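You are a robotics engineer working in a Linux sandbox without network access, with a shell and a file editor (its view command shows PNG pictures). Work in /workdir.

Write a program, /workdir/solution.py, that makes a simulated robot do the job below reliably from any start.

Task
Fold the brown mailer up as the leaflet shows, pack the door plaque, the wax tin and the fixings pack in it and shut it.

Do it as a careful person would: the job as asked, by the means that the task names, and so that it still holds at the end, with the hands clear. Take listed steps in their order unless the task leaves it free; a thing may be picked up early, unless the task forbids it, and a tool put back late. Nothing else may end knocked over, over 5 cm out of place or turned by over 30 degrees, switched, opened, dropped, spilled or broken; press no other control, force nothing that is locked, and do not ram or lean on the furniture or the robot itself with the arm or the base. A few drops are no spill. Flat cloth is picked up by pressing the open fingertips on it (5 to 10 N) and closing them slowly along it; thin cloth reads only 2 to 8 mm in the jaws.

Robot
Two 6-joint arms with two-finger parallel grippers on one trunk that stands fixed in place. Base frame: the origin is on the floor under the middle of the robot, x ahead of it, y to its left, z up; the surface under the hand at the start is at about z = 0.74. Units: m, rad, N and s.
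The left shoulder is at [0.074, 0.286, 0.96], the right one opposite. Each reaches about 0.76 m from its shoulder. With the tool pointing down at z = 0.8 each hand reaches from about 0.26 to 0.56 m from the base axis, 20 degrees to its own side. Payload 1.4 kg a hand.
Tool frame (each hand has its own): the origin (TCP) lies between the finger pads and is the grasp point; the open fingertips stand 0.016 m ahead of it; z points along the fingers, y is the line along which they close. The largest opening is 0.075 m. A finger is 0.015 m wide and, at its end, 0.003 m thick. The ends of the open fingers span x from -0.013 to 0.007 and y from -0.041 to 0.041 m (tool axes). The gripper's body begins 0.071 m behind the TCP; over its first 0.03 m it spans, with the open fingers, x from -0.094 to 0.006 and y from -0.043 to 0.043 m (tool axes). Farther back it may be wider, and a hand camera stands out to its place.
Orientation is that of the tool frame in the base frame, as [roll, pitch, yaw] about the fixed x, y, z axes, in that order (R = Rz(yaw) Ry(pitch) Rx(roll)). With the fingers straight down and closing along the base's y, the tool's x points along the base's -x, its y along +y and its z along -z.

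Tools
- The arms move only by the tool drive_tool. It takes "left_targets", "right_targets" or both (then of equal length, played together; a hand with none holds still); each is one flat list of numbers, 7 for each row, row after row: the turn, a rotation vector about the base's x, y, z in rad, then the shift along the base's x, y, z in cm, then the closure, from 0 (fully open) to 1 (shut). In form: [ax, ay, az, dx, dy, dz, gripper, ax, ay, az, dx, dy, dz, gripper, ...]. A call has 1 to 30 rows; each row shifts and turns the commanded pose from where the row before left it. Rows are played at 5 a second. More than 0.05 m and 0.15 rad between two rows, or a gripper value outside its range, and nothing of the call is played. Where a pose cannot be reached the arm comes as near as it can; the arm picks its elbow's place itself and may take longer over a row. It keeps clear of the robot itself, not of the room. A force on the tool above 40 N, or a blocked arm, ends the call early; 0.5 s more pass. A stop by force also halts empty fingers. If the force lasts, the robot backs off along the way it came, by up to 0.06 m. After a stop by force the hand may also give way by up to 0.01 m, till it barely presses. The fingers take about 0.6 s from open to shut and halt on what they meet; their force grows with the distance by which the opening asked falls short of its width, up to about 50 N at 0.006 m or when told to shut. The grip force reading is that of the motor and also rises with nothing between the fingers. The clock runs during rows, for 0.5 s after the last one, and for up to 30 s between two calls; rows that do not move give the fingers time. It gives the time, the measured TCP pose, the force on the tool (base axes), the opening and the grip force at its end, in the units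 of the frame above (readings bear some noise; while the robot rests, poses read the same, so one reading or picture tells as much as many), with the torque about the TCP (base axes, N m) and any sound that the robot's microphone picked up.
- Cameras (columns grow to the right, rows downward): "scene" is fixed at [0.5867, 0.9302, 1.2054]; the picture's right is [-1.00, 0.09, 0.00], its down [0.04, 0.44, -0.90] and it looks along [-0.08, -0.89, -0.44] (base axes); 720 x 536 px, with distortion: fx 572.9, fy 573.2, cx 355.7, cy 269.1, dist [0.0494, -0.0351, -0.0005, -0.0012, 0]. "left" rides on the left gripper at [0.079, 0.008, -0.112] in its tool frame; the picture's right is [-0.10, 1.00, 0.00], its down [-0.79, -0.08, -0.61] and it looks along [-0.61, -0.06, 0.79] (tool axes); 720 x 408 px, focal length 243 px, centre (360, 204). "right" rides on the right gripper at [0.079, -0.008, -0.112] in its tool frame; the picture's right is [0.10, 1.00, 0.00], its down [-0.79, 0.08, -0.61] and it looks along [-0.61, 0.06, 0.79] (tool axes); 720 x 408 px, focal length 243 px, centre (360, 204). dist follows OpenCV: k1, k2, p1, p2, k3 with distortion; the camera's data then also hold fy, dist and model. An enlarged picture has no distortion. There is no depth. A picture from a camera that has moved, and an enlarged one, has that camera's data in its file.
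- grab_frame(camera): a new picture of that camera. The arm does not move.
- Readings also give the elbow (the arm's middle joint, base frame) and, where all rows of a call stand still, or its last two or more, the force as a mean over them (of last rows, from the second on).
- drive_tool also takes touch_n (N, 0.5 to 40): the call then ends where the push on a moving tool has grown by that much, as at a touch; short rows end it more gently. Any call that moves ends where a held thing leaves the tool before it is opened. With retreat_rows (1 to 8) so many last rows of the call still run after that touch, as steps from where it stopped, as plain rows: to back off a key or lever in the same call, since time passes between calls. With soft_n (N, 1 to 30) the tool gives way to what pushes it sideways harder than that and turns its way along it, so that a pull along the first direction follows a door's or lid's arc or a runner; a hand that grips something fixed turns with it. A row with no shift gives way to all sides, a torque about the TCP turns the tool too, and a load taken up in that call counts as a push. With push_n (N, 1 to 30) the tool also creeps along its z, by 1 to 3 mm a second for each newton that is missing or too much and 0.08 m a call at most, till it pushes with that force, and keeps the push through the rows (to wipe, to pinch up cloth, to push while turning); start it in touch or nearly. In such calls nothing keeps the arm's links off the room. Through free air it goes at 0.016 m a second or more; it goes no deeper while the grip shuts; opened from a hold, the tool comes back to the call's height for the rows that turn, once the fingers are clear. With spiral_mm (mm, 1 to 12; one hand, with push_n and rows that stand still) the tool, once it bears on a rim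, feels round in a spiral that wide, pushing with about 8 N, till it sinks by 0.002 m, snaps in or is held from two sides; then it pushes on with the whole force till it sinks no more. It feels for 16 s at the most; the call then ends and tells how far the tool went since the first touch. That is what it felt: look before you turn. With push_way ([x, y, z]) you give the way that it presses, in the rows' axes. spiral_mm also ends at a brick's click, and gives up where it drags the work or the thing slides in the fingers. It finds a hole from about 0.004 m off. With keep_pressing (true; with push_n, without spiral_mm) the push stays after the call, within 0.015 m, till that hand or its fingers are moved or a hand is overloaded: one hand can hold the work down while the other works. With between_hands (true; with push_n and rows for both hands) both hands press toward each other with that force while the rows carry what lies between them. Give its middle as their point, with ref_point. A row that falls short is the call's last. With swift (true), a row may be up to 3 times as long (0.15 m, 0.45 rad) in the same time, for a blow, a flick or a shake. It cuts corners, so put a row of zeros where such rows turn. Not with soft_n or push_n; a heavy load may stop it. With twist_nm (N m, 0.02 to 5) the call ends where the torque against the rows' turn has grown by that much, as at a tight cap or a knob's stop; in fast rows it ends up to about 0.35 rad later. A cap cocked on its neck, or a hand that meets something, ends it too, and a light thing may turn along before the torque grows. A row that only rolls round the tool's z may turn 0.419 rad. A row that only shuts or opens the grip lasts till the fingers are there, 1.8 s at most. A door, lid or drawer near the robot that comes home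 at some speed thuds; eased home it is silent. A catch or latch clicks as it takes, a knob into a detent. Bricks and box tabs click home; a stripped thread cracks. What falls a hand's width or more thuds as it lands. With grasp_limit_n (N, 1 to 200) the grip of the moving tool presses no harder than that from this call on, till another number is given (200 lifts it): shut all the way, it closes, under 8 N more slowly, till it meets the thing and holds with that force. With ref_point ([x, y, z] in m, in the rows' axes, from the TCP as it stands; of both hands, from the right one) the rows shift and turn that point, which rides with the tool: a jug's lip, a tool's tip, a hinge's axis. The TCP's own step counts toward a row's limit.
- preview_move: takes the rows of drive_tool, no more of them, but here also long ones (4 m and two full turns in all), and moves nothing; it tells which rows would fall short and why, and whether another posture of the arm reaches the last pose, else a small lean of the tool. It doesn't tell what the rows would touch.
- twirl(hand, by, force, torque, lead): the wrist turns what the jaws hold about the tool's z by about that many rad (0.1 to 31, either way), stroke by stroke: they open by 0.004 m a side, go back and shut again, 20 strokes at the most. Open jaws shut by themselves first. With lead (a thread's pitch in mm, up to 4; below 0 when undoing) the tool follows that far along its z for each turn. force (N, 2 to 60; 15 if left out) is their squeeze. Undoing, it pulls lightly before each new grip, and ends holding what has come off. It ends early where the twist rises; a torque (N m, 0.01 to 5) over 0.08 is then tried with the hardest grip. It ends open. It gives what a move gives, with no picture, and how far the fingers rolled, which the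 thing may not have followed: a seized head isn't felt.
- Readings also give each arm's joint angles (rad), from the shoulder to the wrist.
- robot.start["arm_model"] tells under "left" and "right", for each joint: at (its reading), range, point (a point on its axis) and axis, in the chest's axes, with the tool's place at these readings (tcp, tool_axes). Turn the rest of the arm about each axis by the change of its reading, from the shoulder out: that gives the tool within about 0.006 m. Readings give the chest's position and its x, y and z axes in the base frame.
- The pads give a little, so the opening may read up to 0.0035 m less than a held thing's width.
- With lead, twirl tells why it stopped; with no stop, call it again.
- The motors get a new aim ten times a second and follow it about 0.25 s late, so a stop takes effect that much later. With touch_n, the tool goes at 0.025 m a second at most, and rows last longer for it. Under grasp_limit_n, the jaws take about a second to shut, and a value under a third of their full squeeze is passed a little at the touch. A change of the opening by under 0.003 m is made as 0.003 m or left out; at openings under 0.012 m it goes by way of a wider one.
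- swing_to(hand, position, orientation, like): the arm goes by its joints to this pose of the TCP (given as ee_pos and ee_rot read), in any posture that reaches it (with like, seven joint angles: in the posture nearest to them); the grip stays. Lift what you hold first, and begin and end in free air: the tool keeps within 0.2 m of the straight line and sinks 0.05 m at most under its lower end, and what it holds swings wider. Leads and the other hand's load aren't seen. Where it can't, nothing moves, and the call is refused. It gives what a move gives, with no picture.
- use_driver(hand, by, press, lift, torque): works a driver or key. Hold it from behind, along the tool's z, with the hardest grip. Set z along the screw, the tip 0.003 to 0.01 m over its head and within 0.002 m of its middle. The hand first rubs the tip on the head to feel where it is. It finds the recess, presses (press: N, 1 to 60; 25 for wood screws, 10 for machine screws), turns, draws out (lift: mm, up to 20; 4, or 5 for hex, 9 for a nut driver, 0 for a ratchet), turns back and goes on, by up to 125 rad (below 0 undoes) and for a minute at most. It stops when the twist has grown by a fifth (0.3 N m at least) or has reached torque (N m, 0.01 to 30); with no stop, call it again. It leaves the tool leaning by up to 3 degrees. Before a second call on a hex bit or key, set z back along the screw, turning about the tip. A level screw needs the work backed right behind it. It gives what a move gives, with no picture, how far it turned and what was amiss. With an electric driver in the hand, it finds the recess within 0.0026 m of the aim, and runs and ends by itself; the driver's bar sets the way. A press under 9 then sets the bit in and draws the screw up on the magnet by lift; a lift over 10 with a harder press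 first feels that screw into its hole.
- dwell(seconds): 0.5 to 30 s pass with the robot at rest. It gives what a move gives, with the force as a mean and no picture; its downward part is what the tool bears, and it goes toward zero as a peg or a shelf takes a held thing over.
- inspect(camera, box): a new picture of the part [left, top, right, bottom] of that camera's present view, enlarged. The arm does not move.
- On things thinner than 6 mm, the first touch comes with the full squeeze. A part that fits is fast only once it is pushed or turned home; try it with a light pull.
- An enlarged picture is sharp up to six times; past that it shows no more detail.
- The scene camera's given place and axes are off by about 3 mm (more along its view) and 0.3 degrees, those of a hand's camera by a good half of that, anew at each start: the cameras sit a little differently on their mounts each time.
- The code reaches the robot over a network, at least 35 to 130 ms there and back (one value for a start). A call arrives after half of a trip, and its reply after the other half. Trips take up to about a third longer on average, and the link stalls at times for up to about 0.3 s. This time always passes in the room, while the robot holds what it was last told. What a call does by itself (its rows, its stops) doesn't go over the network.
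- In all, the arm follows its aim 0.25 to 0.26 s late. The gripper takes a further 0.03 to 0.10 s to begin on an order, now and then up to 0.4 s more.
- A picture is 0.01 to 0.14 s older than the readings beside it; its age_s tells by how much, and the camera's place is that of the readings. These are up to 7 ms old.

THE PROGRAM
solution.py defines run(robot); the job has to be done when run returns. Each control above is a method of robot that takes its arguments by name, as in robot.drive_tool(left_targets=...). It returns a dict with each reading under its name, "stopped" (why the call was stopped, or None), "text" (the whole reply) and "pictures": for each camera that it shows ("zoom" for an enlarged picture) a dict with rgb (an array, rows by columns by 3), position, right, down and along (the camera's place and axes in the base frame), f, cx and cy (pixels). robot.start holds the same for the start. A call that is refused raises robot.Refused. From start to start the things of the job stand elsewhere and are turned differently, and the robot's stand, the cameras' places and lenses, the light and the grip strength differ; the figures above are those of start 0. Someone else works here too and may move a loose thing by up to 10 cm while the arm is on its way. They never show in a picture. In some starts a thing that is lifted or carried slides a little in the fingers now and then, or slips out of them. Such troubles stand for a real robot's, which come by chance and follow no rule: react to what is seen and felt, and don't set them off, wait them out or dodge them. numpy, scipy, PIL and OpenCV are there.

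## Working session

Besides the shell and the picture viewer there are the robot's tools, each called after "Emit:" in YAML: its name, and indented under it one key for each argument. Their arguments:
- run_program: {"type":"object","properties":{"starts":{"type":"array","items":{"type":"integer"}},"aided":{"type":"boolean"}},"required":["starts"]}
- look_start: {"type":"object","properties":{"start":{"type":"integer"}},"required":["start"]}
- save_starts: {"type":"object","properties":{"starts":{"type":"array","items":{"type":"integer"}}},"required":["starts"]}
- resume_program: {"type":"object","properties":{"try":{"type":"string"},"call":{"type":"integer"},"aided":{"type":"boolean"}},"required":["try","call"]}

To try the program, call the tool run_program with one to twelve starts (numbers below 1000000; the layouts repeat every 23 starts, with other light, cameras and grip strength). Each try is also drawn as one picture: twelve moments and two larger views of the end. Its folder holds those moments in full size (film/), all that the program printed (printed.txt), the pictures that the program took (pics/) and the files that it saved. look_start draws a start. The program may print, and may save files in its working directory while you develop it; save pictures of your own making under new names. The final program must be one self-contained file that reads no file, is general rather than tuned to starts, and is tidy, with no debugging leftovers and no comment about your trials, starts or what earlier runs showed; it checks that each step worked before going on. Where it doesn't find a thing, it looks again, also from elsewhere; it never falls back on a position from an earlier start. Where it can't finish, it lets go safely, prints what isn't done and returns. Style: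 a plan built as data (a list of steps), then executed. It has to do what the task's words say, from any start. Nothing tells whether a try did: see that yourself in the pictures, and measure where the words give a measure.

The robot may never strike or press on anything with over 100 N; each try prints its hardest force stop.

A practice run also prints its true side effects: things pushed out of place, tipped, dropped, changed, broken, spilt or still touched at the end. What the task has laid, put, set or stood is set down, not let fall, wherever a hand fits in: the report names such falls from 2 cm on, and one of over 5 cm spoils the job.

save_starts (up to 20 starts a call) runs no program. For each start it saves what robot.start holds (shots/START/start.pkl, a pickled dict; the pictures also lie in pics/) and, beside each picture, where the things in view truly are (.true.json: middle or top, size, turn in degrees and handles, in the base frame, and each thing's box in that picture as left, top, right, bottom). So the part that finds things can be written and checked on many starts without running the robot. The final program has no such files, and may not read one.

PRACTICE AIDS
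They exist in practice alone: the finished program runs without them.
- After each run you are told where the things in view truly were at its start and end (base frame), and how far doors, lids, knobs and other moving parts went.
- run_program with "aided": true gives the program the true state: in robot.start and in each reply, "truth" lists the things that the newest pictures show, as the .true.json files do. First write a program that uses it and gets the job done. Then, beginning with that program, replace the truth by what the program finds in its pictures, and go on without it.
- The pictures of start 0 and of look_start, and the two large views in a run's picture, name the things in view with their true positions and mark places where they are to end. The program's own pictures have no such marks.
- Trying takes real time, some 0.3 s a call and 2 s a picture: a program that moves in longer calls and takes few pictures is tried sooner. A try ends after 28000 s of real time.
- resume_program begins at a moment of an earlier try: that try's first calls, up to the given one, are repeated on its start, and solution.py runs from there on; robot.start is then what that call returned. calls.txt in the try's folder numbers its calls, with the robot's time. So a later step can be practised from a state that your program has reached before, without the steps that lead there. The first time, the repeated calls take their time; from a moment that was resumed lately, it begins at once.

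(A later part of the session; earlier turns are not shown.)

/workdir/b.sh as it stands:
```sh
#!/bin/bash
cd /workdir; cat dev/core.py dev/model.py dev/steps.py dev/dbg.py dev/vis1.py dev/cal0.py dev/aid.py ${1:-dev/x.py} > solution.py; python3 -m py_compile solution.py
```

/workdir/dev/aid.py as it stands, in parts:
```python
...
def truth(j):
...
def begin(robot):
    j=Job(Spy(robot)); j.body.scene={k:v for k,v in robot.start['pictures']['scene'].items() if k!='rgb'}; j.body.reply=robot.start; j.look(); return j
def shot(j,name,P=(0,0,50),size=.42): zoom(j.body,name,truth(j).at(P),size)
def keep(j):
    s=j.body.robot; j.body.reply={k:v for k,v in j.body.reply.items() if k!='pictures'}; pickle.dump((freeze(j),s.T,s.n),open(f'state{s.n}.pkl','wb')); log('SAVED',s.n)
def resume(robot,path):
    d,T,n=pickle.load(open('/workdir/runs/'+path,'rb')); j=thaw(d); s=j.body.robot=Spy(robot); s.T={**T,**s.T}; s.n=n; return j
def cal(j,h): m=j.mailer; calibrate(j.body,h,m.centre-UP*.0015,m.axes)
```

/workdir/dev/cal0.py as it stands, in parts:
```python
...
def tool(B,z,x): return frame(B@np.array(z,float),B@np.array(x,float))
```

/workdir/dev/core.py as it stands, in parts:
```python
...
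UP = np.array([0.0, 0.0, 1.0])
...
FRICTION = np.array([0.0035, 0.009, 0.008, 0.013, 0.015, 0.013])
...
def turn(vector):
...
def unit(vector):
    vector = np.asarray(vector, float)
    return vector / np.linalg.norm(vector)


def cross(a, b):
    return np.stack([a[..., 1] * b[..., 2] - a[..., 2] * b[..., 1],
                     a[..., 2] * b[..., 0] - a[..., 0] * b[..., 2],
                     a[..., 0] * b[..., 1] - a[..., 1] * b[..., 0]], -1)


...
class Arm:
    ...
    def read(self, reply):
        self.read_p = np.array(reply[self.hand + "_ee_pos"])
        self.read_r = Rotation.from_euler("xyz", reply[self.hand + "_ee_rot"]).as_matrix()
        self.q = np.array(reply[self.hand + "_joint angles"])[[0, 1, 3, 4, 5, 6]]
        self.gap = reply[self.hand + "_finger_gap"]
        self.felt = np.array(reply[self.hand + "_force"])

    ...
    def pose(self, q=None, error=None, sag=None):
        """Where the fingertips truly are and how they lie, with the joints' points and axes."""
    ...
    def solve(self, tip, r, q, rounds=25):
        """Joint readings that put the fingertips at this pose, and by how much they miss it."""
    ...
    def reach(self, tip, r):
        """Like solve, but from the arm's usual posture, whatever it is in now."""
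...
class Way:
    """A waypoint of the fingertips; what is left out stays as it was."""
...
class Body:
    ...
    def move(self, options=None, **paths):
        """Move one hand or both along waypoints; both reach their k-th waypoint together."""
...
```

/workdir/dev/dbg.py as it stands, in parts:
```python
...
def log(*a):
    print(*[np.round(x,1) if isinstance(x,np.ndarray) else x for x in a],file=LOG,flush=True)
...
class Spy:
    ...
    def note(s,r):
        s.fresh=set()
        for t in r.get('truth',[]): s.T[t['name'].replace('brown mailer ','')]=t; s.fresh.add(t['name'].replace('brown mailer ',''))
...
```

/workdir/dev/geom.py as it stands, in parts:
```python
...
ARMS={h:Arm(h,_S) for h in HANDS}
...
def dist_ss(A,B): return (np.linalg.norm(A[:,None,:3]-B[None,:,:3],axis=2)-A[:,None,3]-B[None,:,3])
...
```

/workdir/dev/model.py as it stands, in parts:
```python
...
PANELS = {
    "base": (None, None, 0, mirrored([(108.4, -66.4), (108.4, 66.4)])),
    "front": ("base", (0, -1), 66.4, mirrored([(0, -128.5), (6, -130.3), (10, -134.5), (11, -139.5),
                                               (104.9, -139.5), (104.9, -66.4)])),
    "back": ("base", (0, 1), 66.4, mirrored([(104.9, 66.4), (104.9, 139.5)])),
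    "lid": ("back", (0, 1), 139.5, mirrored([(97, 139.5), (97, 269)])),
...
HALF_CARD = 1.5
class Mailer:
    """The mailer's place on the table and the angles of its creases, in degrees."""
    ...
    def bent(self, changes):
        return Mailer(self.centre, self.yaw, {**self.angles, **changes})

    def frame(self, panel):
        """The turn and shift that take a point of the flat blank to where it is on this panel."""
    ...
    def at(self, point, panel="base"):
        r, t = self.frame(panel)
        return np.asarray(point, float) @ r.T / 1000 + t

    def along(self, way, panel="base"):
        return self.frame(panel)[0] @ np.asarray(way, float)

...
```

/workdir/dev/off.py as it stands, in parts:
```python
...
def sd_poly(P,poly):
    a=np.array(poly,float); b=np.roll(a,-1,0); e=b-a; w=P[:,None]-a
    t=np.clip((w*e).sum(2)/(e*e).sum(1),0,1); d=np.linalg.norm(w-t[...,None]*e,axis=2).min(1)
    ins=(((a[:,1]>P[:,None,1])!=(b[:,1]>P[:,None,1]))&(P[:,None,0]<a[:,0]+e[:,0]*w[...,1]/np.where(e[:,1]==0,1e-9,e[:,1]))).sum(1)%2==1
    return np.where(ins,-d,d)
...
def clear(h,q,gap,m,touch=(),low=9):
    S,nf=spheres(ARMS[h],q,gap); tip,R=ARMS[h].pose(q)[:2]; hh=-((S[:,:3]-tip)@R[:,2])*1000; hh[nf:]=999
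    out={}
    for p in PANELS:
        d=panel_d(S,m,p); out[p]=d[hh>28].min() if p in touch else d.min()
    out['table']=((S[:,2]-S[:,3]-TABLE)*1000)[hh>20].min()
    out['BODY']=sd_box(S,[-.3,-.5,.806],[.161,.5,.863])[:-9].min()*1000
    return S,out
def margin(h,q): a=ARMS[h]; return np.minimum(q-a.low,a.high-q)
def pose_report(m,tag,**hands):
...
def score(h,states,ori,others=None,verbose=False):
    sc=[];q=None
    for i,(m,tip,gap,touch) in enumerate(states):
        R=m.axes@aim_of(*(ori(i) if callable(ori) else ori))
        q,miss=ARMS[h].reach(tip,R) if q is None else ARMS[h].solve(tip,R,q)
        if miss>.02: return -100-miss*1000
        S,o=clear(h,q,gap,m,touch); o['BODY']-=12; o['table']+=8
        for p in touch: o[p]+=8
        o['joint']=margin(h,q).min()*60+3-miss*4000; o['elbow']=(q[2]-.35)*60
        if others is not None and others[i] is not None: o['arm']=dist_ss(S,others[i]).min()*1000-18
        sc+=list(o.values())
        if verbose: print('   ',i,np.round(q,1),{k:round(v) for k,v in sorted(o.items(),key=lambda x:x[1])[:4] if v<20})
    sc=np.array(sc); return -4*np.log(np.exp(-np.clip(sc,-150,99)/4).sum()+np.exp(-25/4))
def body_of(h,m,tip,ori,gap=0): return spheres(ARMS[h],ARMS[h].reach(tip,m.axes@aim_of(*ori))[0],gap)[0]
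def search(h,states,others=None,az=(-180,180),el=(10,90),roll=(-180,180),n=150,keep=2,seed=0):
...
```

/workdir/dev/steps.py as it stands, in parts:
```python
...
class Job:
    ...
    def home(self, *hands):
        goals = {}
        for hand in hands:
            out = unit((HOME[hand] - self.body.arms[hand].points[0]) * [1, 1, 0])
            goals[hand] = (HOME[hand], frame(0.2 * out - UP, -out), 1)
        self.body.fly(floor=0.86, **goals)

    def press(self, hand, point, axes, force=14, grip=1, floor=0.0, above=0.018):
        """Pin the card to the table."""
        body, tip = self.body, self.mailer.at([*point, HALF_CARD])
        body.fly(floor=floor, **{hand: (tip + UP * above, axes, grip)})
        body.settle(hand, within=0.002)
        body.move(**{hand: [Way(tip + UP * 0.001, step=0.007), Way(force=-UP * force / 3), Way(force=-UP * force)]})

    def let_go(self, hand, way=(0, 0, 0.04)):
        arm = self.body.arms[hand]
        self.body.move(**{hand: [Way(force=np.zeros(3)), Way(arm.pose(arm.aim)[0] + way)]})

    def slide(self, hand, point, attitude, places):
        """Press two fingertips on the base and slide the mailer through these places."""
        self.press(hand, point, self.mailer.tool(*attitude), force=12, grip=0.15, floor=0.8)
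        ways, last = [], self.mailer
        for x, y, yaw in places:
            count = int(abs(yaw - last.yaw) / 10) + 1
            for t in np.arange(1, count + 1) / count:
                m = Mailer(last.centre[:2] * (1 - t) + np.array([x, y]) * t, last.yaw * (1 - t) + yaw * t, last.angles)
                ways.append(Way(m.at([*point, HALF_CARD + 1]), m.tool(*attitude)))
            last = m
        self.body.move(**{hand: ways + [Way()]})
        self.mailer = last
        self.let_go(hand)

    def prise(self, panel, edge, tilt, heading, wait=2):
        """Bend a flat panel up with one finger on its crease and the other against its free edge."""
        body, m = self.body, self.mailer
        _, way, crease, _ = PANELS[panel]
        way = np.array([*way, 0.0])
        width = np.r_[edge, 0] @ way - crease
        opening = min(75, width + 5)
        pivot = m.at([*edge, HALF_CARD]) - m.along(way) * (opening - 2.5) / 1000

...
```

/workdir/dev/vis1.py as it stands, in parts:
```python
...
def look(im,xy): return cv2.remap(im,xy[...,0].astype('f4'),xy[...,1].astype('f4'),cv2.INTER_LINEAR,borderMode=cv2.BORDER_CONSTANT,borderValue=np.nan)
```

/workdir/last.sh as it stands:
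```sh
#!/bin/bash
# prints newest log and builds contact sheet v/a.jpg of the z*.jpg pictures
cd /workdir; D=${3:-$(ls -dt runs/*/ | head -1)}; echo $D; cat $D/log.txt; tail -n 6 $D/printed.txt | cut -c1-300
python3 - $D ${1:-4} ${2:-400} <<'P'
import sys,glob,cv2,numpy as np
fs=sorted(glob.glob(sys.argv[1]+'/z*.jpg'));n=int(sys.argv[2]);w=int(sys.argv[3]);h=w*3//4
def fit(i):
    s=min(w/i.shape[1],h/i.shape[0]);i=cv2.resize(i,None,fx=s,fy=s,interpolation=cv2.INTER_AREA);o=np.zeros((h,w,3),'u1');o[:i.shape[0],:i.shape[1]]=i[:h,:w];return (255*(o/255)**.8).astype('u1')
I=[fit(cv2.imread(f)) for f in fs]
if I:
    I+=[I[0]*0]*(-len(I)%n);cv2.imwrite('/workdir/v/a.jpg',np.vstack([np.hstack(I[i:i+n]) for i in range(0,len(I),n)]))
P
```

Emit:
resume_program:
  try: "029_start8"
  call: 31
  aided: true

```text
start 8: the program crashed; ended at 107 s after 28 calls; force stops 0; side effects: mailer is still touched; picture: runs/031_start8/film.png
truly, at the start (base frame, m): brown mailer middle [0.376, 0.112, 0.741], turned -59.0 degrees; door plaque middle [0.474, -0.234, 0.765], turned 93.0 degrees; brown mailer inside top [0.38, 0.114, 0.743], turned -59.0 degrees; wax tin middle [0.394, -0.234, 0.765], turned 90.0 degrees; fixings pack middle [0.314, -0.234, 0.765], turned 85.0 degrees; order board middle [0.394, -0.234, 0.748], turned 90.0 degrees; brown mailer front wall middle [0.288, 0.059, 0.741], turned to 0.0 degrees (shut 90.0, open 0.0); brown mailer right front ear middle [0.359, -0.056, 0.741], turned to -0.0 degrees (shut 90.0, open 0.0); brown mailer left front ear middle [0.22, 0.175, 0.741], turned to -0.0 degrees (shut 90.0, open 0.0); brown mailer right outer wall middle [0.451, -0.012, 0.741], turned to 0.0 degrees (shut 90.0, open 0.0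); brown mailer back wall middle [0.465, 0.165, 0.741], turned to -0.0 degrees (shut 90.0, open 0.0); brown mailer left outer wall middle [0.301, 0.236, 0.741], turned to 0.0 degrees (shut 90.0, open 0.0); brown mailer right wall top middle [0.472, -0.046, 0.741], turned to 0.0 degrees (shut 90.0, open 0.0); brown mailer left wall top middle [0.281, 0.27, 0.741], turned to 0.0 degrees (shut 90.0, open 0.0); brown mailer right back ear middle [0.533, 0.049, 0.741], turned to 0.0 degrees (shut 90.0, open 0.0); brown mailer right inner wall middle [0.492, -0.08, 0.741], turned to 0.0 degrees (shut 90.0, open 0.0)
truly, at the end (base frame, m): brown mailer middle [0.375, 0.112, 0.741], turned -58.0 degrees; door plaque middle [0.474, -0.234, 0.765], turned 93.0 degrees; brown mailer inside top [0.378, 0.115, 0.743], turned -58.0 degrees; fixings pack middle [0.314, -0.234, 0.765], turned 85.0 degrees; brown mailer left outer wall middle [0.297, 0.235, 0.742], turned to 0.1 degrees (shut 90.0, open 0.0); brown mailer right outer wall middle [0.452, -0.01, 0.742], turned to 0.0 degrees (shut 90.0, open 0.0); brown mailer right front ear middle [0.36, -0.056, 0.742], turned to 0.0 degrees (shut 90.0, open 0.0); brown mailer right wall top middle [0.473, -0.044, 0.742], turned to -0.0 degrees (shut 90.0, open 0.0); brown mailer left wall top middle [0.276, 0.269, 0.742], turned to -0.0 degrees (shut 90.0, open 0.0); brown mailer left front ear middle [0.216, 0.172, 0.742], turned to 0.0 degrees (shut 90.0, open 0.0); brown mailer front wall middle [0.288, 0.058, 0.742], turned to 0.0 degrees (shut 90.0, open 0.0); brown mailer left back ear middle [0.389, 0.281, 0.742], turned to 0.0 degrees (shut 90.0, open 0.0); brown mailer right inner wall middle [0.494, -0.077, 0.742],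 turned to -0.0 degrees (shut 90.0, open 0.0); brown mailer back wall middle [0.462, 0.167, 0.741], turned to -0.0 degrees (shut 90.0, open 0.0); brown mailer left inner wall middle [0.255, 0.302, 0.742], turned to -0.0 degrees (shut 90.0, open 0.0); brown mailer right back ear middle [0.533, 0.052, 0.742], turned to 0.0 degrees (shut 90.0, open 0.0)
truly, parts that move: brown mailer front wall turns from 90 (shut) to 0 (open) degrees: 0 at the start, 0 to 0 on the way, 0 at the end; brown mailer right front ear turns from 90 (shut) to 0 (open) degrees: -0 at the start, -0 to -0 on the way, 0 at the end; brown mailer left front ear turns from 90 (shut) to 0 (open) degrees: -0 at the start, -0 to -0 on the way, 0 at the end; brown mailer right outer wall turns from 90 (shut) to 0 (open) degrees: 0 at the start, 0 to 0 on the way, 0 at the end; brown mailer back wall turns from 90 (shut) to 0 (open) degrees: -0 at the start, -0 to -0 on the way, -0 at the end; brown mailer left outer wall turns from 90 (shut) to 0 (open) degrees: 0 at the start, 0 to 0.1 on the way, 0.1 at the end; brown mailer right wall top turns from 90 (shut) to 0 (open) degrees: 0 at the start, 0 to 0 on the way, -0 at the end; brown mailer left wall top turns from 90 (shut) to 0 (open) degrees: 0 at the start, 0 to 0 on the way, -0 at the end
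Traceback (most recent call last):
  File "solution.py", line 612, in run
    b.move(left=[Way(t+m.along([0,s*.02,0]),force=m.along([0,s*F*.7,-F]),step=.004),Way()]); j.note(f'{name} {F} {s}','left'); log('      ',m.axes.T@L.felt)
    ~~~~~~^^^^^^^^^^^^^^^^^^^^^^^^^^^^^^^^^^^^^^^^^^^^^^^^^^^^^^^^^^^^^^^^^^^^^^^^^^^^^^^^^
  File "solution.py", line 244, in move
    self.play({hand: sum(self.trace(hand, ways, counts), []) for hand, ways in paths.items()}, **(options or {}))
    ~~~~~~~~~^^^^^^^^^^^^^^^^^^^^^^^^^^^^^^^^^^^^^^^^^^^^^^^^^^^^^^^^^^^^^^^^^^^^^^^^^^^^^^^^^^^^^^^^^^^^^^^^^^^^
  File "solution.py", line 211, in play
    raise Trouble("a pose was out of reach")
<run_path>.Trouble: a pose was out of reach
```

```bash
cd /workdir; ./last.sh 1 700
```

```text
runs/031_start8/
#40 t74 vert 6 1 L[-71,27,0] e[-1,8,-3] F[-1,-2,4] |  | 377,112,-59.2  
       [-1.  -2.3  3.5]
#41 t77 vert 6 -1 L[-66,-17,0] e[4,2,-2] F[2,5,5] |  | 376,112,-58.6  
       [1.8 4.6 5.4]
#45 t83 vert 16 1 L[-72,23,-1] e[0,9,-3] F[-1,-9,15] |  | 380,113,-60.4  
       [-1.4 -9.3 15.2]
#46 t86 vert 16 -1 L[-69,-25,-1] e[1,-7,-3] F[2,9,13] |  | 375,112,-57.9  
       [ 1.6  8.7 13.1]
#51 t94 corner 6 1 L[-75,1,3] e[-5,-19,0] F[-5,-9,21] |  | 375,112,-57.9  
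       [-5.2 -8.8 21. ]
#52 t97 corner 6 -1 L[-71,-13,4] e[-2,6,1] F[-1,5,6] |  | 374,112,-57.9  
       [-0.9  4.6  6.1]
#58 t105 corner 16 1 L[-77,1,2] e[-6,-18,-1] F[-5,-16,33] |  | 375,112,-57.9  
       [ -5.4 -15.5  33.2]
   !#59 left hand out of reach, approached as far as the arm can: row 6 (row 6: the arm would meet the robot's body; short by 0.012 m and 0.035 rad) ['left hand out of reach, approached as far as the arm can'] None
  File "solution.py", line 244, in move
    self.play({hand: sum(self.trace(hand, ways, counts), []) for hand, ways in paths.items()}, **(options or {}))
    ~~~~~~~~~^^^^^^^^^^^^^^^^^^^^^^^^^^^^^^^^^^^^^^^^^^^^^^^^^^^^^^^^^^^^^^^^^^^^^^^^^^^^^^^^^^^^^^^^^^^^^^^^^^^^
  File "solution.py", line 211, in play
    raise Trouble("a pose was out of reach")
<run_path>.Trouble: a pose was out of reach
```

```bash
cd /workdir
python3 - <<'E'
exec(open('/workdir/dev/off.py').read())
g=np.mgrid[-270:270:2,-140:340:2].reshape(2,-1).T.astype(float); ins=np.zeros(len(g),bool)
for p in PANELS: ins|=sd_poly(g,PANELS[p][3])<0
g=g[ins]; print(g.mean(0),np.sqrt(((g-g.mean(0))**2).sum(1).mean()),len(g)*4e-6)
for P in([-130,220],[0,300],[-130,105]):
    best=min((np.linalg.norm(g-c,axis=1).mean()/np.linalg.norm(c-P),tuple(c)) for c in np.mgrid[-50:200:8,-150:100:8].reshape(2,-1).T); print(P,best)
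s=open('/workdir/dev/steps.py').read()
a=s.index('    def slide('); b=s.index('    def prise(')
s=s[:a]+'''    def easy(self, hand, tip):
        """Tool axes that the arm takes at this place without strain: upright near by, leaning farther out."""
        out = (tip - self.body.arms[hand].points[0]) * [1, 1, 0]
        slant = np.interp(np.linalg.norm(out), [0.40, 0.48, 0.58, 0.66], [0, 0.25, 0.6, 0.95])
        return frame(unit(out) * np.sin(slant) - UP * np.cos(slant), -out - UP * 0.1)

    def drag(self, hand, point, places, force=12):
        """Press a fingertip on the card and draw it through these places."""
        tip = self.mailer.at([*point, HALF_CARD])
        self.press(hand, point, self.easy(hand, tip), force=force, floor=0.78)
        ways = []
        for place in places:
            place = np.r_[place[:2], tip[2]]
            pull = (unit(place - tip) * 0.42 - UP) * force
            ways += [Way(force=pull)] * (not ways) + [Way(place, self.easy(hand, place), force=pull)]
            tip = place
        self.body.move(**{hand: ways + [Way(force=-UP * force)]})
        self.note("dragged", hand)
        self.let_go(hand)

    def shift(self, x, y):
        """Slide the mailer without turning it."""
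        self.drag("left", (0, 20), [self.mailer.at([0, 20, 0]) + np.r_[[x, y] - self.mailer.centre[:2], 0]], force=14)

    def swivel(self, yaw):
        """Turn the flat blank by drawing its left wing round the point on which its weight lets it pivot."""
        point, pivot = (-128, 215), self.mailer.at([70, -20, 0])
        arm = self.mailer.at([*point, 0]) - pivot
        by = yaw - self.mailer.yaw
        self.drag("left", point, [pivot + turn(UP * np.radians(a)) @ arm
                                  for a in np.linspace(0, by, int(abs(by) / 6) + 2)[1:]], force=8)

'''+s[b:]
open('/workdir/dev/steps.py','w').write(s)
E
cat > dev/x.py <<'E'
def run(robot):
    j=begin(robot); b=j.body
    j.home('right'); cal(j,'left'); j.home('left'); cal(j,'right'); j.home('right'); j.look(); keep(j); b.worst=0; j.note('start')
    j.shift(j.mailer.centre[0]-.02,.27); j.look(); j.swivel(-25); j.look(); j.shift(.405,.21); j.look(); keep(j)
    j.prise('tuck',(-55,336),35,0,wait=8); j.look(); shot(j,'tuck',(0,200,20)); keep(j)
E
./b.sh
```

```text
[ 0.   68.55] 170.04703430577317 0.163216
[-130, 220] (np.float64(0.5843585878911302), (np.int64(94), np.int64(-46)))
[0, 300] (np.float64(0.5348551954551695), (np.int64(-2), np.int64(-62)))
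[-130, 105] (np.float64(0.7125841168887823), (np.int64(174), np.int64(2)))
```

Emit:
run_program:
  starts: [8,1,21]
  aided: true

```text
start 8: the program ran to its end; ended at 120 s after 59 calls; force stops 0; side effects: none; picture: runs/032_start8/film.png
truly, at the start (base frame, m): brown mailer middle [0.376, 0.112, 0.741], turned -59.0 degrees; door plaque middle [0.474, -0.234, 0.765], turned 93.0 degrees; brown mailer inside top [0.38, 0.114, 0.743], turned -59.0 degrees; wax tin middle [0.394, -0.234, 0.765], turned 90.0 degrees; fixings pack middle [0.314, -0.234, 0.765], turned 85.0 degrees; order board middle [0.394, -0.234, 0.748], turned 90.0 degrees; brown mailer front wall middle [0.288, 0.059, 0.741], turned to 0.0 degrees (shut 90.0, open 0.0); brown mailer right front ear middle [0.359, -0.056, 0.741], turned to -0.0 degrees (shut 90.0, open 0.0); brown mailer left front ear middle [0.22, 0.175, 0.741], turned to -0.0 degrees (shut 90.0, open 0.0); brown mailer right outer wall middle [0.451, -0.012, 0.741], turned to 0.0 degrees (shut 90.0, open 0.0); brown mailer back wall middle [0.465, 0.165, 0.741], turned to -0.0 degrees (shut 90.0, open 0.0); brown mailer left outer wall middle [0.301, 0.236, 0.741], turned to 0.0 degrees (shut 90.0, open 0.0); brown mailer right wall top middle [0.472, -0.046, 0.741], turned to 0.0 degrees (shut 90.0, open 0.0); brown mailer left wall top middle [0.281, 0.27, 0.741], turned to 0.0 degrees (shut 90.0, open 0.0); brown mailer right back ear middle [0.533, 0.049, 0.741], turned to 0.0 degrees (shut 90.0, open 0.0); brown mailer right inner wall middle [0.492, -0.08, 0.741], turned to 0.0 degrees (shut 90.0, open 0.0)
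truly, at the end (base frame, m): brown mailer middle [0.371, 0.21, 0.742], turned -34.0 degrees; door plaque middle [0.474, -0.234, 0.765], turned 93.0 degrees; brown mailer inside top [0.374, 0.213, 0.743], turned -34.0 degrees; wax tin middle [0.394, -0.234, 0.765], turned 90.0 degrees; fixings pack middle [0.314, -0.234, 0.765], turned 85.0 degrees; brown mailer tuck flap middle [0.542, 0.459, 0.745], turned to 6.3 degrees (shut 90.0, open 0.0); brown mailer lid middle [0.487, 0.378, 0.742], turned to 0.0 degrees (shut 90.0, open 0.0); brown mailer left lid wing middle [0.385, 0.449, 0.742], turned to 0.0 degrees (shut 90.0, open 0.0); brown mailer back wall middle [0.43, 0.295, 0.742], turned to -0.0 degrees (shut 90.0, open 0.0); brown mailer right lid wing middle [0.59, 0.308, 0.742], turned to 0.0 degrees (shut 90.0, open 0.0); brown mailer left back ear middle [0.317, 0.37, 0.742], turned to 0.0 degrees (shut 90.0, open 0.0); order board middle [0.394, -0.234, 0.748], turned 90.0 degrees; brown mailer right back ear middle [0.54, 0.217, 0.742], turned to 0.0 degrees (shut 90.0, open 0.0); brown mailer left outer wall middle [0.252, 0.292, 0.742], turned to 0.0 degrees (shut 90.0, open 0.0); brown mailer left wall top middle [0.219, 0.314, 0.742], turned to -0.0 degrees (shut 90.0, open 0.0); brown mailer left inner wall middle [0.187, 0.336, 0.742], turned to 0.0 degrees (shut 90.0, open 0.0)
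truly, parts that move: brown mailer front wall turns from 90 (shut) to 0 (open) degrees: 0 at the start, 0 to 0 on the way, 0 at the end; brown mailer right front ear turns from 90 (shut) to 0 (open) degrees: -0 at the start, -0 to -0 on the way, 0 at the end; brown mailer left front ear turns from 90 (shut) to 0 (open) degrees: -0 at the start, -0 to -0 on the way, 0 at the end; brown mailer right outer wall turns from 90 (shut) to 0 (open) degrees: 0 at the start, 0 to 0 on the way, 0 at the end; brown mailer back wall turns from 90 (shut) to 0 (open) degrees: -0 at the start, -0 to -0 on the way, -0 at the end; brown mailer left outer wall turns from 90 (shut) to 0 (open) degrees: 0 at the start, 0 to 0 on the way, 0 at the end; brown mailer right wall top turns from 90 (shut) to 0 (open) degrees: 0 at the start, 0 to 0 on the way, -0 at the end; brown mailer left wall top turns from 90 (shut) to 0 (open) degrees: 0 at the start, 0 to 0 on the way, -0 at the end

start 1: the program crashed; ended at 81 s after 43 calls; force stops 1, the hardest at 40 N; side effects: none; picture: runs/032_start1/film.png
truly, at the start (base frame, m): brown mailer middle [0.398, 0.272, 0.741], turned -88.0 degrees; door plaque middle [0.287, -0.135, 0.765], turned -76.0 degrees; brown mailer inside top [0.402, 0.272, 0.743], turned -88.0 degrees; wax tin middle [0.366, -0.12, 0.765], turned -79.0 degrees; fixings pack middle [0.444, -0.105, 0.765], turned -84.0 degrees; brown mailer front wall middle [0.295, 0.267, 0.741], turned to 0.0 degrees (shut 90.0, open 0.0); brown mailer right front ear middle [0.301, 0.132, 0.741], turned to -0.0 degrees (shut 90.0, open 0.0); brown mailer right outer wall middle [0.403, 0.127, 0.741], turned to 0.0 degrees (shut 90.0, open 0.0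); brown mailer right wall top middle [0.405, 0.087, 0.741], turned to 0.0 degrees (shut 90.0, open 0.0); brown mailer left front ear middle [0.291, 0.402, 0.741], turned to -0.0 degrees (shut 90.0, open 0.0); brown mailer back wall middle [0.501, 0.276, 0.741], turned to -0.0 degrees (shut 90.0, open 0.0); brown mailer left outer wall middle [0.392, 0.416, 0.741], turned to 0.0 degrees (shut 90.0, open 0.0); brown mailer right inner wall middle [0.407, 0.048, 0.741], turned to 0.0 degrees (shut 90.0, open 0.0); brown mailer right back ear middle [0.505, 0.141, 0.741], turned to 0.0 degrees (shut 90.0, open 0.0); brown mailer left wall top middle [0.39, 0.456, 0.741], turned to 0.0 degrees (shut 90.0, open 0.0); blue t-shirt middle [0.61, -0.407, 0.751], its own corners (two of the hem, then the upper outer ends) [[0.565, -0.249, 0.749], [0.657, -0.249, 0.75], [0.71, -0.352, 0.75], [0.509, -0.352, 0.75]], the middle of its top edge [0.61, -0.224, 0.742], 29% lying open
truly, at the end (base frame, m): brown mailer middle [0.291, 0.271, 0.742], turned -50.0 degrees; door plaque middle [0.287, -0.135, 0.765], turned -76.0 degrees; brown mailer inside top [0.294, 0.274, 0.743], turned -50.0 degrees; wax tin middle [0.366, -0.12, 0.765], turned -79.0 degrees; fixings pack middle [0.444, -0.105, 0.765], turned -84.0 degrees; brown mailer left lid wing middle [0.369, 0.498, 0.742], turned to 0.0 degrees (shut 90.0, open 0.0); brown mailer left back ear middle [0.283, 0.44, 0.742], turned to 0.0 degrees (shut 90.0, open 0.0); brown mailer lid middle [0.448, 0.402, 0.742], turned to 0.0 degrees (shut 90.0, open 0.0); brown mailer left outer wall middle [0.198, 0.383, 0.742], turned to -0.0 degrees (shut 90.0, open 0.0); brown mailer left wall top middle [0.173, 0.413, 0.741],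 turned to 0.0 degrees (shut 90.0, open 0.0); brown mailer back wall middle [0.37, 0.337, 0.742], turned to -0.0 degrees (shut 90.0, open 0.0); brown mailer left inner wall middle [0.148, 0.444, 0.742], turned to 0.0 degrees (shut 90.0, open 0.0); brown mailer tuck flap middle [0.523, 0.465, 0.742], turned to 0.0 degrees (shut 90.0, open 0.0); brown mailer left front ear middle [0.127, 0.31, 0.742], turned to 0.0 degrees (shut 90.0, open 0.0); order board middle [0.366, -0.12, 0.748], turned -79.0 degrees; brown mailer right lid wing middle [0.529, 0.307, 0.742], turned to 0.0 degrees (shut 90.0, open 0.0)
truly, parts that move: brown mailer front wall turns from 90 (shut) to 0 (open) degrees: 0 at the start, 0 to 0 on the way, 0 at the end; brown mailer right front ear turns from 90 (shut) to 0 (open) degrees: -0 at the start, -0 to -0 on the way, 0 at the end; brown mailer right outer wall turns from 90 (shut) to 0 (open) degrees: 0 at the start, 0 to 0 on the way, 0 at the end; brown mailer right wall top turns from 90 (shut) to 0 (open) degrees: 0 at the start, 0 to 0 on the way, -0 at the end; brown mailer left front ear turns from 90 (shut) to 0 (open) degrees: -0 at the start, -0 to -0 on the way, 0 at the end; brown mailer back wall turns from 90 (shut) to 0 (open) degrees: -0 at the start, -0 to -0 on the way, -0 at the end; brown mailer left outer wall turns from 90 (shut) to 0 (open) degrees: 0 at the start, 0 to 0 on the way, -0 at the end; brown mailer right inner wall turns from 90 (shut) to 0 (open) degrees: 0 at the start, 0 to 0 on the way, 0 at the end
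Traceback (most recent call last):
  File "solution.py", line 622, in run
    j.shift(j.mailer.centre[0]-.02,.27); j.look(); j.swivel(-25); j.look(); j.shift(.405,.21); j.look(); keep(j)
                                                   ~~~~~~~~^^^^^
  File "solution.py", line 419, in swivel
    self.drag("left", point, [pivot + turn(UP * np.radians(a)) @ arm
    ~~~~~~~~~^^^^^^^^^^^^^^^^^^^^^^^^^^^^^^^^^^^^^^^^^^^^^^^^^^^^^^^
  File "solution.py", line 406, in drag
    self.body.move(**{hand: ways + [Way(force=-UP * force)]})
    ~~~~~~~~~~~~~~^^^^^^^^^^^^^^^^^^^^^^^^^^^^^^^^^^^^^^^^^^^
  File "solution.py", line 244, in move
    self.play({hand: sum(self.trace(hand, ways, counts), []) for hand, ways in paths.items()}, **(options or {}))
    ~~~~~~~~~^^^^^^^^^^^^^^^^^^^^^^^^^^^^^^^^^^^^^^^^^^^^^^^^^^^^^^^^^^^^^^^^^^^^^^^^^^^^^^^^^^^^^^^^^^^^^^^^^^^^
  File "solution.py", line 209, in play
    raise Trouble("the move was stopped: " + self.reply["stopped"])
<run_path>.Trouble: the move was stopped: stopped in row 30 (left hand): the force on the tool passed its limit at 40 N (the readings are from after the stop); the commanded pose is now the measured one

start 21: the program ran to its end; ended at 113 s after 57 calls; force stops 0; side effects: none; picture: runs/032_start21/film.png
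truly, at the start (base frame, m): brown mailer middle [0.457, 0.159, 0.742], turned -57.0 degrees; door plaque middle [0.418, -0.179, 0.765], turned -77.0 degrees; brown mailer inside top [0.461, 0.161, 0.743], turned -57.0 degrees; wax tin middle [0.497, -0.165, 0.765], turned -80.0 degrees; fixings pack middle [0.575, -0.151, 0.765], turned -85.0 degrees; brown mailer front wall middle [0.371, 0.103, 0.741], turned to 0.0 degrees (shut 90.0, open 0.0); brown mailer left front ear middle [0.298, 0.216, 0.741], turned to 0.0 degrees (shut 90.0, open 0.0); brown mailer right front ear middle [0.446, -0.01, 0.741], turned to -0.0 degrees (shut 90.0, open 0.0); brown mailer left outer wall middle [0.378, 0.28, 0.742], turned to -0.0 degrees (shut 90.0, open 0.0); brown mailer left wall top middle [0.356, 0.314, 0.742], turned to -0.0 degrees (shut 90.0, open 0.0); brown mailer right outer wall middle [0.537, 0.037, 0.742], turned to 0.0 degrees (shut 90.0, open 0.0); brown mailer left inner wall middle [0.335, 0.347, 0.742], turned to -0.0 degrees (shut 90.0, open 0.0); brown mailer back wall middle [0.544, 0.215, 0.742], turned to -0.0 degrees (shut 90.0, open 0.0); brown mailer right wall top middle [0.558, 0.004, 0.742], turned to -0.0 degrees (shut 90.0, open 0.0); brown mailer left back ear middle [0.469, 0.328, 0.742], turned to 0.0 degrees (shut 90.0, open 0.0); brown mailer right inner wall middle [0.58, -0.029, 0.742], turned to -0.0 degrees (shut 90.0, open 0.0)
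truly, at the end (base frame, m): brown mailer middle [0.389, 0.211, 0.742], turned -35.0 degrees; door plaque middle [0.418, -0.179, 0.765], turned -76.0 degrees; brown mailer inside top [0.392, 0.215, 0.743], turned -35.0 degrees; wax tin middle [0.496, -0.164, 0.765], turned -79.0 degrees; fixings pack middle [0.575, -0.15, 0.765], turned -84.0 degrees; brown mailer tuck flap middle [0.563, 0.459, 0.742], turned to 0.1 degrees (shut 90.0, open 0.0); brown mailer lid middle [0.507, 0.379, 0.742], turned to 0.0 degrees (shut 90.0, open 0.0); brown mailer left lid wing middle [0.405, 0.451, 0.742], turned to 0.0 degrees (shut 90.0, open 0.0); brown mailer back wall middle [0.449, 0.296, 0.742], turned to -0.0 degrees (shut 90.0, open 0.0); brown mailer right lid wing middle [0.609, 0.308, 0.742], turned to 0.0 degrees (shut 90.0, open 0.0); brown mailer left back ear middle [0.337, 0.372, 0.742], turned to 0.0 degrees (shut 90.0, open 0.0); brown mailer right back ear middle [0.558, 0.217, 0.742], turned to 0.0 degrees (shut 90.0, open 0.0); brown mailer left outer wall middle [0.271, 0.295, 0.741], turned to -0.0 degrees (shut 90.0, open 0.0); order board middle [0.496, -0.164, 0.748], turned -79.0 degrees; brown mailer left wall top middle [0.238, 0.318, 0.741], turned to -0.0 degrees (shut 90.0, open 0.0); brown mailer left inner wall middle [0.206, 0.34, 0.741], turned to 0.0 degrees (shut 90.0, open 0.0)
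truly, parts that move: brown mailer front wall turns from 90 (shut) to 0 (open) degrees: 0 at the start, 0 to 0 on the way, 0 at the end; brown mailer left front ear turns from 90 (shut) to 0 (open) degrees: 0 at the start, 0 to 0 on the way, 0 at the end; brown mailer right front ear turns from 90 (shut) to 0 (open) degrees: -0 at the start, -0 to -0 on the way, 0 at the end; brown mailer left outer wall turns from 90 (shut) to 0 (open) degrees: -0 at the start, -0 to -0 on the way, -0 at the end; brown mailer left wall top turns from 90 (shut) to 0 (open) degrees: -0 at the start, -0 to -0 on the way, -0 at the end; brown mailer right outer wall turns from 90 (shut) to 0 (open) degrees: 0 at the start, 0 to 0 on the way, -0 at the end; brown mailer left inner wall turns from 90 (shut) to 0 (open) degrees: -0 at the start, -0 to -0 on the way, 0 at the end; brown mailer back wall turns from 90 (shut) to 0 (open) degrees: -0 at the start, -0 to -0 on the way, -0 at the end
```

```bash
cd /workdir; for d in $(ls -d runs/*/ | tail -3); do echo $d; tail -n +3 $d/log.txt | cut -c1-200; done
```

```text
runs/032_start1/
SAVED 31
#31 t58 start |  | 398,272,-88.0  
#36 t66 dragged L[0,12,1] e[-3,-5,-1] F[0,0,11] |  | 381,273,-87.9  
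   !#43 stops so far: 1, the hardest at 40 N stopped in row 30 (left hand): the force on the tool passed its limit at 40 N (the readings are from after the stop); the commanded pose is now the measure
runs/032_start21/
SAVED 31
#31 t57 start |  | 457,159,-57.0  
#36 t67 dragged L[-28,34,1] e[2,1,0] F[1,1,14] |  | 441,238,-58.9  
#40 t77 dragged L[-138,204,3] e[6,3,2] F[1,1,8] |  | 378,217,-36.0  
#46 t86 dragged L[0,20,0] e[-14,-5,-1] F[-1,-1,14] |  | 391,214,-35.6  
SAVED 47
#52 t95 down L[-55,300,5] e[-2,-6,5] F[-1,-3,14] gap71.8 |  | 389,211,-35.0  MISS 12
#53 t96 pinch L[-54,301,5] e[-1,-2,5] F[-1,-1,14] gap69.9 |  | 389,211,-35.0  MISS 14
#55 t110 tilted L[-55,293,16] e[-13,-12,-6] F[-1,-3,17] gap54.6 |  | 390,213,-35.2  MISS 41
#56 t113 free L[-60,295,60] e[-8,-12,-3] F[2,1,0] gap71.9 |  | 389,211,-35.0  MISS 25
SAVED 57
runs/032_start8/
SAVED 31
#31 t58 start |  | 376,112,-58.9  
#36 t69 dragged L[-29,37,1] e[3,4,-1] F[2,1,13] |  | 359,236,-61.3  
#41 t81 dragged L[-140,202,2] e[5,3,1] F[2,1,7] |  | 291,215,-37.0  
#47 t92 dragged L[16,32,0] e[-13,-6,-2] F[-1,-2,16] |  | 372,211,-34.6  
SAVED 48
#53 t101 down L[-52,306,0] e[-1,2,0] F[1,2,20] gap71.6 |  | 372,211,-34.0  
#54 t103 pinch L[-50,304,1] e[1,3,1] F[1,2,14] gap68.9 |  | 372,211,-34.0  
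#57 t117 tilted L[-52,294,18] e[0,-2,-3] F[1,0,11] gap53.9 | tuck=6 | 372,210,-34.0  
#58 t120 free L[-50,302,60] e[1,-2,-3] F[0,-1,-1] gap72.1 | tuck=6 | 371,210,-34.0  
SAVED 59
```

```bash
cd /workdir; cat > dev/x.py <<'E'
def run(robot):
    j=resume(robot,'032_start8/state31.pkl'); b=j.body; b.worst=0; L=b.arms['left']; s=1
    for name,z,x,g,F,step,mu in(('vert',(0,0,-1),(-1,0,0),1,14,.012,.6),('slow',(0,0,-1),(-1,0,0),1,14,.004,.6),('fast',(0,0,-1),(-1,0,0),1,14,.03,.6),('light',(0,0,-1),(-1,0,0),1,6,.012,.6),('hard',(0,0,-1),(-1,0,0),1,24,.012,.6),
            ('open',(0,0,-1),(-1,0,0),.6,14,.012,.6),('tilty',(.35,0,-1),(-1,0,0),1,14,.012,.6),('tiltx',(0,-.35,-1),(-1,0,0),1,14,.012,.6),('tiltx',(0,-.35,-1),(-1,0,0),1,14,.012,.6),('opentilt',(.35,0,-1),(-1,0,0),.6,14,.012,.6),('roll',(0,0,-1),(0,-1,0),1,14,.012,.6)):
        j.look(); m=j.mailer; R=frame(z,x)
        j.press('left',(0,0),R,force=F,grip=g,floor=.75,above=.01); t=L.pose(L.aim)[0]; p0=L.pose()[0]; c0=truth(j).centre
        b.move(left=[Way(force=[0,s*F*mu*.7,-F]),Way(t+[0,s*.08,0],force=[0,s*F*mu,-F],step=step)])
        log(name,s,'finger',(L.pose()[0]-p0)*1000,'card',(truth(j).centre-c0)*1000,'F',L.felt,'z',round((L.pose()[0][2]-.743)*1000,1))
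        j.let_go('left',(0,0,.015)); s=-s
E
./b.sh
```

```text
(no output)
```

Emit:
resume_program:
  try: "032_start8"
  call: 31
  aided: true

```text
start 8: the program ran to its end; ended at 150 s after 61 calls; force stops 0; side effects: none; picture: runs/033_start8/film.png
truly, at the start (base frame, m): brown mailer middle [0.376, 0.112, 0.741], turned -59.0 degrees; door plaque middle [0.474, -0.234, 0.765], turned 93.0 degrees; brown mailer inside top [0.38, 0.114, 0.743], turned -59.0 degrees; wax tin middle [0.394, -0.234, 0.765], turned 90.0 degrees; fixings pack middle [0.314, -0.234, 0.765], turned 85.0 degrees; order board middle [0.394, -0.234, 0.748], turned 90.0 degrees; brown mailer front wall middle [0.288, 0.059, 0.741], turned to 0.0 degrees (shut 90.0, open 0.0); brown mailer right front ear middle [0.359, -0.056, 0.741], turned to -0.0 degrees (shut 90.0, open 0.0); brown mailer left front ear middle [0.22, 0.175, 0.741], turned to -0.0 degrees (shut 90.0, open 0.0); brown mailer right outer wall middle [0.451, -0.012, 0.741], turned to 0.0 degrees (shut 90.0, open 0.0); brown mailer back wall middle [0.465, 0.165, 0.741], turned to -0.0 degrees (shut 90.0, open 0.0); brown mailer left outer wall middle [0.301, 0.236, 0.741], turned to 0.0 degrees (shut 90.0, open 0.0); brown mailer right wall top middle [0.472, -0.046, 0.741], turned to 0.0 degrees (shut 90.0, open 0.0); brown mailer left wall top middle [0.281, 0.27, 0.741], turned to 0.0 degrees (shut 90.0, open 0.0); brown mailer right back ear middle [0.533, 0.049, 0.741], turned to 0.0 degrees (shut 90.0, open 0.0); brown mailer right inner wall middle [0.492, -0.08, 0.741], turned to 0.0 degrees (shut 90.0, open 0.0)
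truly, at the end (base frame, m): brown mailer middle [0.373, 0.216, 0.742], turned -63.0 degrees; door plaque middle [0.474, -0.234, 0.765], turned 93.0 degrees; brown mailer inside top [0.377, 0.218, 0.743], turned -63.0 degrees; wax tin middle [0.394, -0.234, 0.765], turned 90.0 degrees; fixings pack middle [0.314, -0.234, 0.765], turned 85.0 degrees; brown mailer back wall middle [0.465, 0.263, 0.742], turned to 0.0 degrees (shut 90.0, open 0.0); brown mailer front wall middle [0.282, 0.169, 0.742], turned to 0.0 degrees (shut 90.0, open 0.0); brown mailer left outer wall middle [0.307, 0.345, 0.742], turned to 0.0 degrees (shut 90.0, open 0.0); brown mailer left back ear middle [0.402, 0.382, 0.742], turned to 0.1 degrees (shut 90.0, open 0.0); brown mailer right outer wall middle [0.439, 0.087, 0.742], turned to 0.0 degrees (shut 90.0, open 0.0); brown mailer left front ear middle [0.221, 0.29, 0.742], turned to 0.1 degrees (shut 90.0, open 0.0); brown mailer left wall top middle [0.289, 0.38, 0.742], turned to -0.0 degrees (shut 90.0, open 0.0); brown mailer right back ear middle [0.525, 0.142, 0.742], turned to 0.1 degrees (shut 90.0, open 0.0); brown mailer right front ear middle [0.344, 0.049, 0.742], turned to 0.1 degrees (shut 90.0, open 0.0); brown mailer right wall top middle [0.457, 0.051, 0.742], turned to 0.0 degrees (shut 90.0, open 0.0); brown mailer lid middle [0.555, 0.309, 0.742], turned to -0.0 degrees (shut 90.0, open 0.0)
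truly, parts that move: brown mailer front wall turns from 90 (shut) to 0 (open) degrees: 0 at the start, 0 to 0.1 on the way, 0 at the end; brown mailer right front ear turns from 90 (shut) to 0 (open) degrees: -0 at the start, -0 to 0.1 on the way, 0.1 at the end; brown mailer left front ear turns from 90 (shut) to 0 (open) degrees: -0 at the start, -0 to 0.1 on the way, 0.1 at the end; brown mailer right outer wall turns from 90 (shut) to 0 (open) degrees: 0 at the start, 0 to 0 on the way, 0 at the end; brown mailer back wall turns from 90 (shut) to 0 (open) degrees: -0 at the start, -0 to -0 on the way, 0 at the end; brown mailer left outer wall turns from 90 (shut) to 0 (open) degrees: 0 at the start, 0 to 0 on the way, 0 at the end; brown mailer right wall top turns from 90 (shut) to 0 (open) degrees: 0 at the start, 0 to 0 on the way, 0 at the end; brown mailer left wall top turns from 90 (shut) to 0 (open) degrees: 0 at the start, 0 to 0 on the way, -0 at the end
```

```bash
cd /workdir; ./last.sh 1 700
```

```text
runs/033_start8/
vert 1 finger [-1.7 98.8  1.1] card [-4. 76.  0.] F [ 1.3 -5.4 11.5] z -1.6
slow -1 finger [  5.8 -99.6   0.8] card [  3. -78.   0.] F [-0.7  5.8 13.5] z -1.4
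fast 1 finger [ 2.3 91.1  1. ] card [-3. 62.  0.] F [ 1.7 -6.5 12.9] z -1.7
light -1 finger [  3.  -84.7   0.5] card [  0. -49.   0.] F [-1.   3.8  5.9] z -1.2
hard 1 finger [ -2.2 112.    0.7] card [-3. 88.  0.] F [ 1.3 -8.4 17. ] z -2.8
open -1 finger [  2.4 -89.7   0. ] card [  2. -62.   0.] F [-0.3  6.3 15.7] z -1.6
tilty 1 finger [-2.5 84.1  0.3] card [-1. 57.  0.] F [ 1.4 -5.9 10.2] z 0.6
tiltx -1 finger [  3.2 -89.6   0.6] card [  2. -76.   0.] F [-0.8  5.4 11. ] z -1.0
tiltx 1 finger [ 3.  86.6  0.4] card [ 0. 68.  0.] F [ 1.1 -4.7 11.3] z -1.7
opentilt -1 finger [  0.  -87.5   0.3] card [  1. -54.   0.] F [-0.2  6.4 13.6] z 0.4
roll 1 finger [ 1.5 88.   0.7] card [ 1. 65.  0.] F [ 0.7 -5.4 13.5] z -1.5
```

```bash
cd /workdir
python3 - <<'E'
s=open('/workdir/dev/off.py').read()
s=s.replace("out[p]=d[hh>28].min() if p in touch else d.min()","out[p]=(d+np.clip(45-hh,0,45)*.28).min() if p in touch else d.min()")
s=s.replace("        for p in touch: o[p]+=8\n","")
open('/workdir/dev/off.py','w').write(s)
E
cat > o1.py <<'E'
exec(open('dev/off.py').read())
m=Mailer((.39,.20),-18)
hold=(92,34,-90); hp=m.at([30,-62,1.5]); H=body_of('right',m,hp,hold)
score('right',[(m.bent({'back':142,'lid':8}),hp,0,('base','front'))],hold,verbose=True)
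for a in(0,30):
    k=m.bent({'back':a}); pose_report(k,'edge',left=(k.at([-20,336-37,4],'tuck'),turn(m.along([-.1,0,0]))@k.tool(0,90,0),75,('tuck',)))
for A in((12,40,70),(70,100,120),(120,142)):
    search('left',[(k,k.at([-72,300,-7],'tuck'),0,('tuck',)) for k in [m.bent({'back':a}) for a in A]],[H]*5,az=(-100,40),el=(10,75),keep=2)
m=m.bent({'back':85,'lid':5})
print('tip')
for a in(0,-15):
    k=m.bent({'back':85+a}); pose_report(k,'tuckgrasp',left=(k.at([-20,312,0],'tuck'),k.frame('tuck')[0]@frame([0,-1,0],[-1,0,0]),30,('tuck',)))
print('holder front')
k=m.bent({'front':142}); P=[m.bent({'front':a}) for a in(22,60,100,142)]
o=search('right',[(k,k.at([50,-120,-5],'front'),0,('front',)) for k in P],az=(40,140),el=(15,70),keep=1)
H=body_of('right',k,k.at([50,-120,-4],'front'),o)
for pt in([-40,15,1.5],[-80,15,1.5]): search('left',[(k,k.at(pt),0,('base','left outer'))],[H],az=(-90,90),el=(30,90),keep=1)
E
time python3 o1.py | sed 's/np.float64//g'
```

```text
    0 [ 0.9  0.9  2.  -0.8  1.2 -1.8] {'base': 11, 'front': 11, 'joint': 17, 'table': 17}
edge           | L: q[-0.4,1.1,1.0,1.1,1.5,-0.7] lid=6
edge           | L: q[-0.4,0.9,1.0,1.3,1.5,-0.7] 
left [((2.1), [40, 47, 21]), ((1.3), [40, 67, 39])]
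    0 [-0.5  0.4  2.4 -0.4  1.5 -0.5] {'tuck': 7, 'lid': 18}
    1 [-0.4 -0.   2.4  0.1  1.6 -0.4] {'tuck': 7}
    2 [-0.1 -0.4  2.3  0.5  1.8 -0.1] {'tuck': 7}
left [((7.7), [-45, 33, -163]), ((7.1), [-39, 28, -127])]
    0 [-0.8  0.4  1.8  1.3  0.6  0.8] {'tuck': 11, 'joint': 16}
    1 [-0.5 -0.   2.3  0.9  0.6  1.2] {'tuck': 14}
    2 [-0.2 -0.3  2.6  0.4  0.6  1.7] {'tuck': 16}
left [((13.6), [-63, 53, 24]), ((13.5), [-69, 67, -38])]
    0 [ 0.2 -0.3  2.2  1.   1.  -1.6] {'tuck': 17}
    1 [ 0.5 -0.2  2.4  0.5  1.1 -1.2] {'tuck': 17}
tip
tuckgrasp      | L: q[0.1,0.4,1.2,1.5,1.6,-0.2] lim3:0.04 
tuckgrasp      | L: MISS10 q[-0.2,0.5,1.2,1.5,1.3,-0.5] lim3:0.04 
holder front
right [((4.0), [91, 29, 93])]
    0 [ 0.6  0.9  2.  -0.8  1.   1.2] {'front': 5}
    1 [ 0.6  0.9  2.  -0.7  1.   1.2] {'front': 14}
    2 [ 0.6  0.9  1.8 -0.6  1.   1.3] {'front': 15}
    3 [ 0.7  1.   1.7 -0.5  1.1  1.3] {'front': 15}
left [((6.1), [30, 88, 31])]
    0 [ 0.3  0.6  2.   0.5  1.6 -0.1] {'front': 9, 'base': 12, 'lid': 15, 'tuck': 15}
left [((6.0), [22, 88, 23])]
    0 [ 0.3  0.5  2.2  0.4  1.6 -0.1] {'front': 9, 'base': 12, 'lid': 15, 'tuck': 15}
real	0m27.555s
user	0m26.244s
sys	0m1.093s
```

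```bash
cd /workdir; cat >> dev/off.py <<'E'
def seq_report(h,states,others=None,show=True):
    "states: (mailer,tip,R,gap,touch) followed continuously"
    q=None; worst=(99,)
    for i,(m,tip,R,gap,touch) in enumerate(states):
        q,miss=ARMS[h].reach(tip,R) if q is None else ARMS[h].solve(tip,R,q,60)
        S,o=clear(h,q,gap,m,touch); o['BODY']-=12; mg=margin(h,q); o[f'joint{mg.argmin()}']=mg.min()*60+3-miss*4000; o['elbow']=(q[2]-.35)*60
        if others is not None: o['arm']=dist_ss(S,others).min()*1000-18
        w=sorted(o.items(),key=lambda x:x[1]); worst=min(worst,(round(w[0][1]),w[0][0],i))
        if show: print('   ',i,np.round(q,1),{k:round(v) for k,v in w[:4] if v<20})
    return worst
def grasp_R(m,panel,inward,lam,flip=1):
    "tool in the panel's plane, pointing along inward turned by lam about w"
    z=turn(UP*np.radians(lam))@np.array([*inward,0.]); return m.frame(panel)[0]@frame(z,flip*np.cross(z,UP))
E
cat > o1.py <<'E'
exec(open('dev/off.py').read())
for c,yaw in(((.39,.20),-18),((.39,.20),-30),((.40,.20),-8)):
  m=Mailer(c,yaw); print(c,yaw)
  hold=(92-(yaw+18)*.5,34,-90); hp=m.at([30,-62,1.5]); H=body_of('right',m,hp,hold)
  for u in(-60,0,60):
    print(u,[(lam,seq_report('left',[(k,k.at([u,314,0],'tuck'),grasp_R(k,'tuck',(0,-1),lam),15,('tuck',)) for k in [m.bent({'back':a}) for a in(14,35,60,90,115,142)]],H,False)) for lam in(20,30,40,50,60)])
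E
time python3 o1.py | sed 's/np.float64//g'
```

```text
(0.39, 0.2) -18
-60 [(20, (-213, 'joint3', 0)), (30, (-164, 'joint3', 0)), (40, (-116, 'joint3', 0)), (50, (-68, 'joint3', 0)), (60, (-23, 'joint3', 0))]
0 [(20, (-211, 'joint3', 0)), (30, (-156, 'joint3', 0)), (40, (-101, 'joint3', 0)), (50, (-48, 'arm', 5)), (60, (-21, 'arm', 5))]
60 [(20, (-225, 'joint3', 0)), (30, (-149, 'joint3', 0)), (40, (-153, 'joint3', 1)), (50, (-54, 'joint3', 0)), (60, (-34, 'arm', 5))]
(0.39, 0.2) -30
-60 [(20, (-282, 'joint3', 0)), (30, (-230, 'joint3', 0)), (40, (-176, 'joint3', 0)), (50, (-122, 'joint3', 0)), (60, (-68, 'joint3', 0))]
0 [(20, (-283, 'joint3', 0)), (30, (-226, 'joint3', 0)), (40, (-155, 'joint3', 0)), (50, (-98, 'joint3', 0)), (60, (-42, 'joint4', 0))]
60 [(20, (-284, 'joint3', 0)), (30, (-276, 'joint3', 0)), (40, (-252, 'joint3', 0)), (50, (-197, 'joint4', 0)), (60, (-58, 'joint4', 0))]
(0.4, 0.2) -8
-60 [(20, (-159, 'joint3', 0)), (30, (-114, 'joint3', 0)), (40, (-69, 'joint3', 0)), (50, (-28, 'arm', 5)), (60, (-13, 'arm', 5))]
0 [(20, (-158, 'joint3', 0)), (30, (-105, 'joint3', 0)), (40, (-63, 'arm', 5)), (50, (-72, 'arm', 5)), (60, (-47, 'arm', 5))]
60 [(20, (-162, 'joint3', 0)), (30, (-103, 'joint3', 0)), (40, (-44, 'joint3', 0)), (50, (-44, 'arm', 5)), (60, (-43, 'arm', 5))]
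real	0m4.597s
user	0m4.206s
sys	0m0.246s
```

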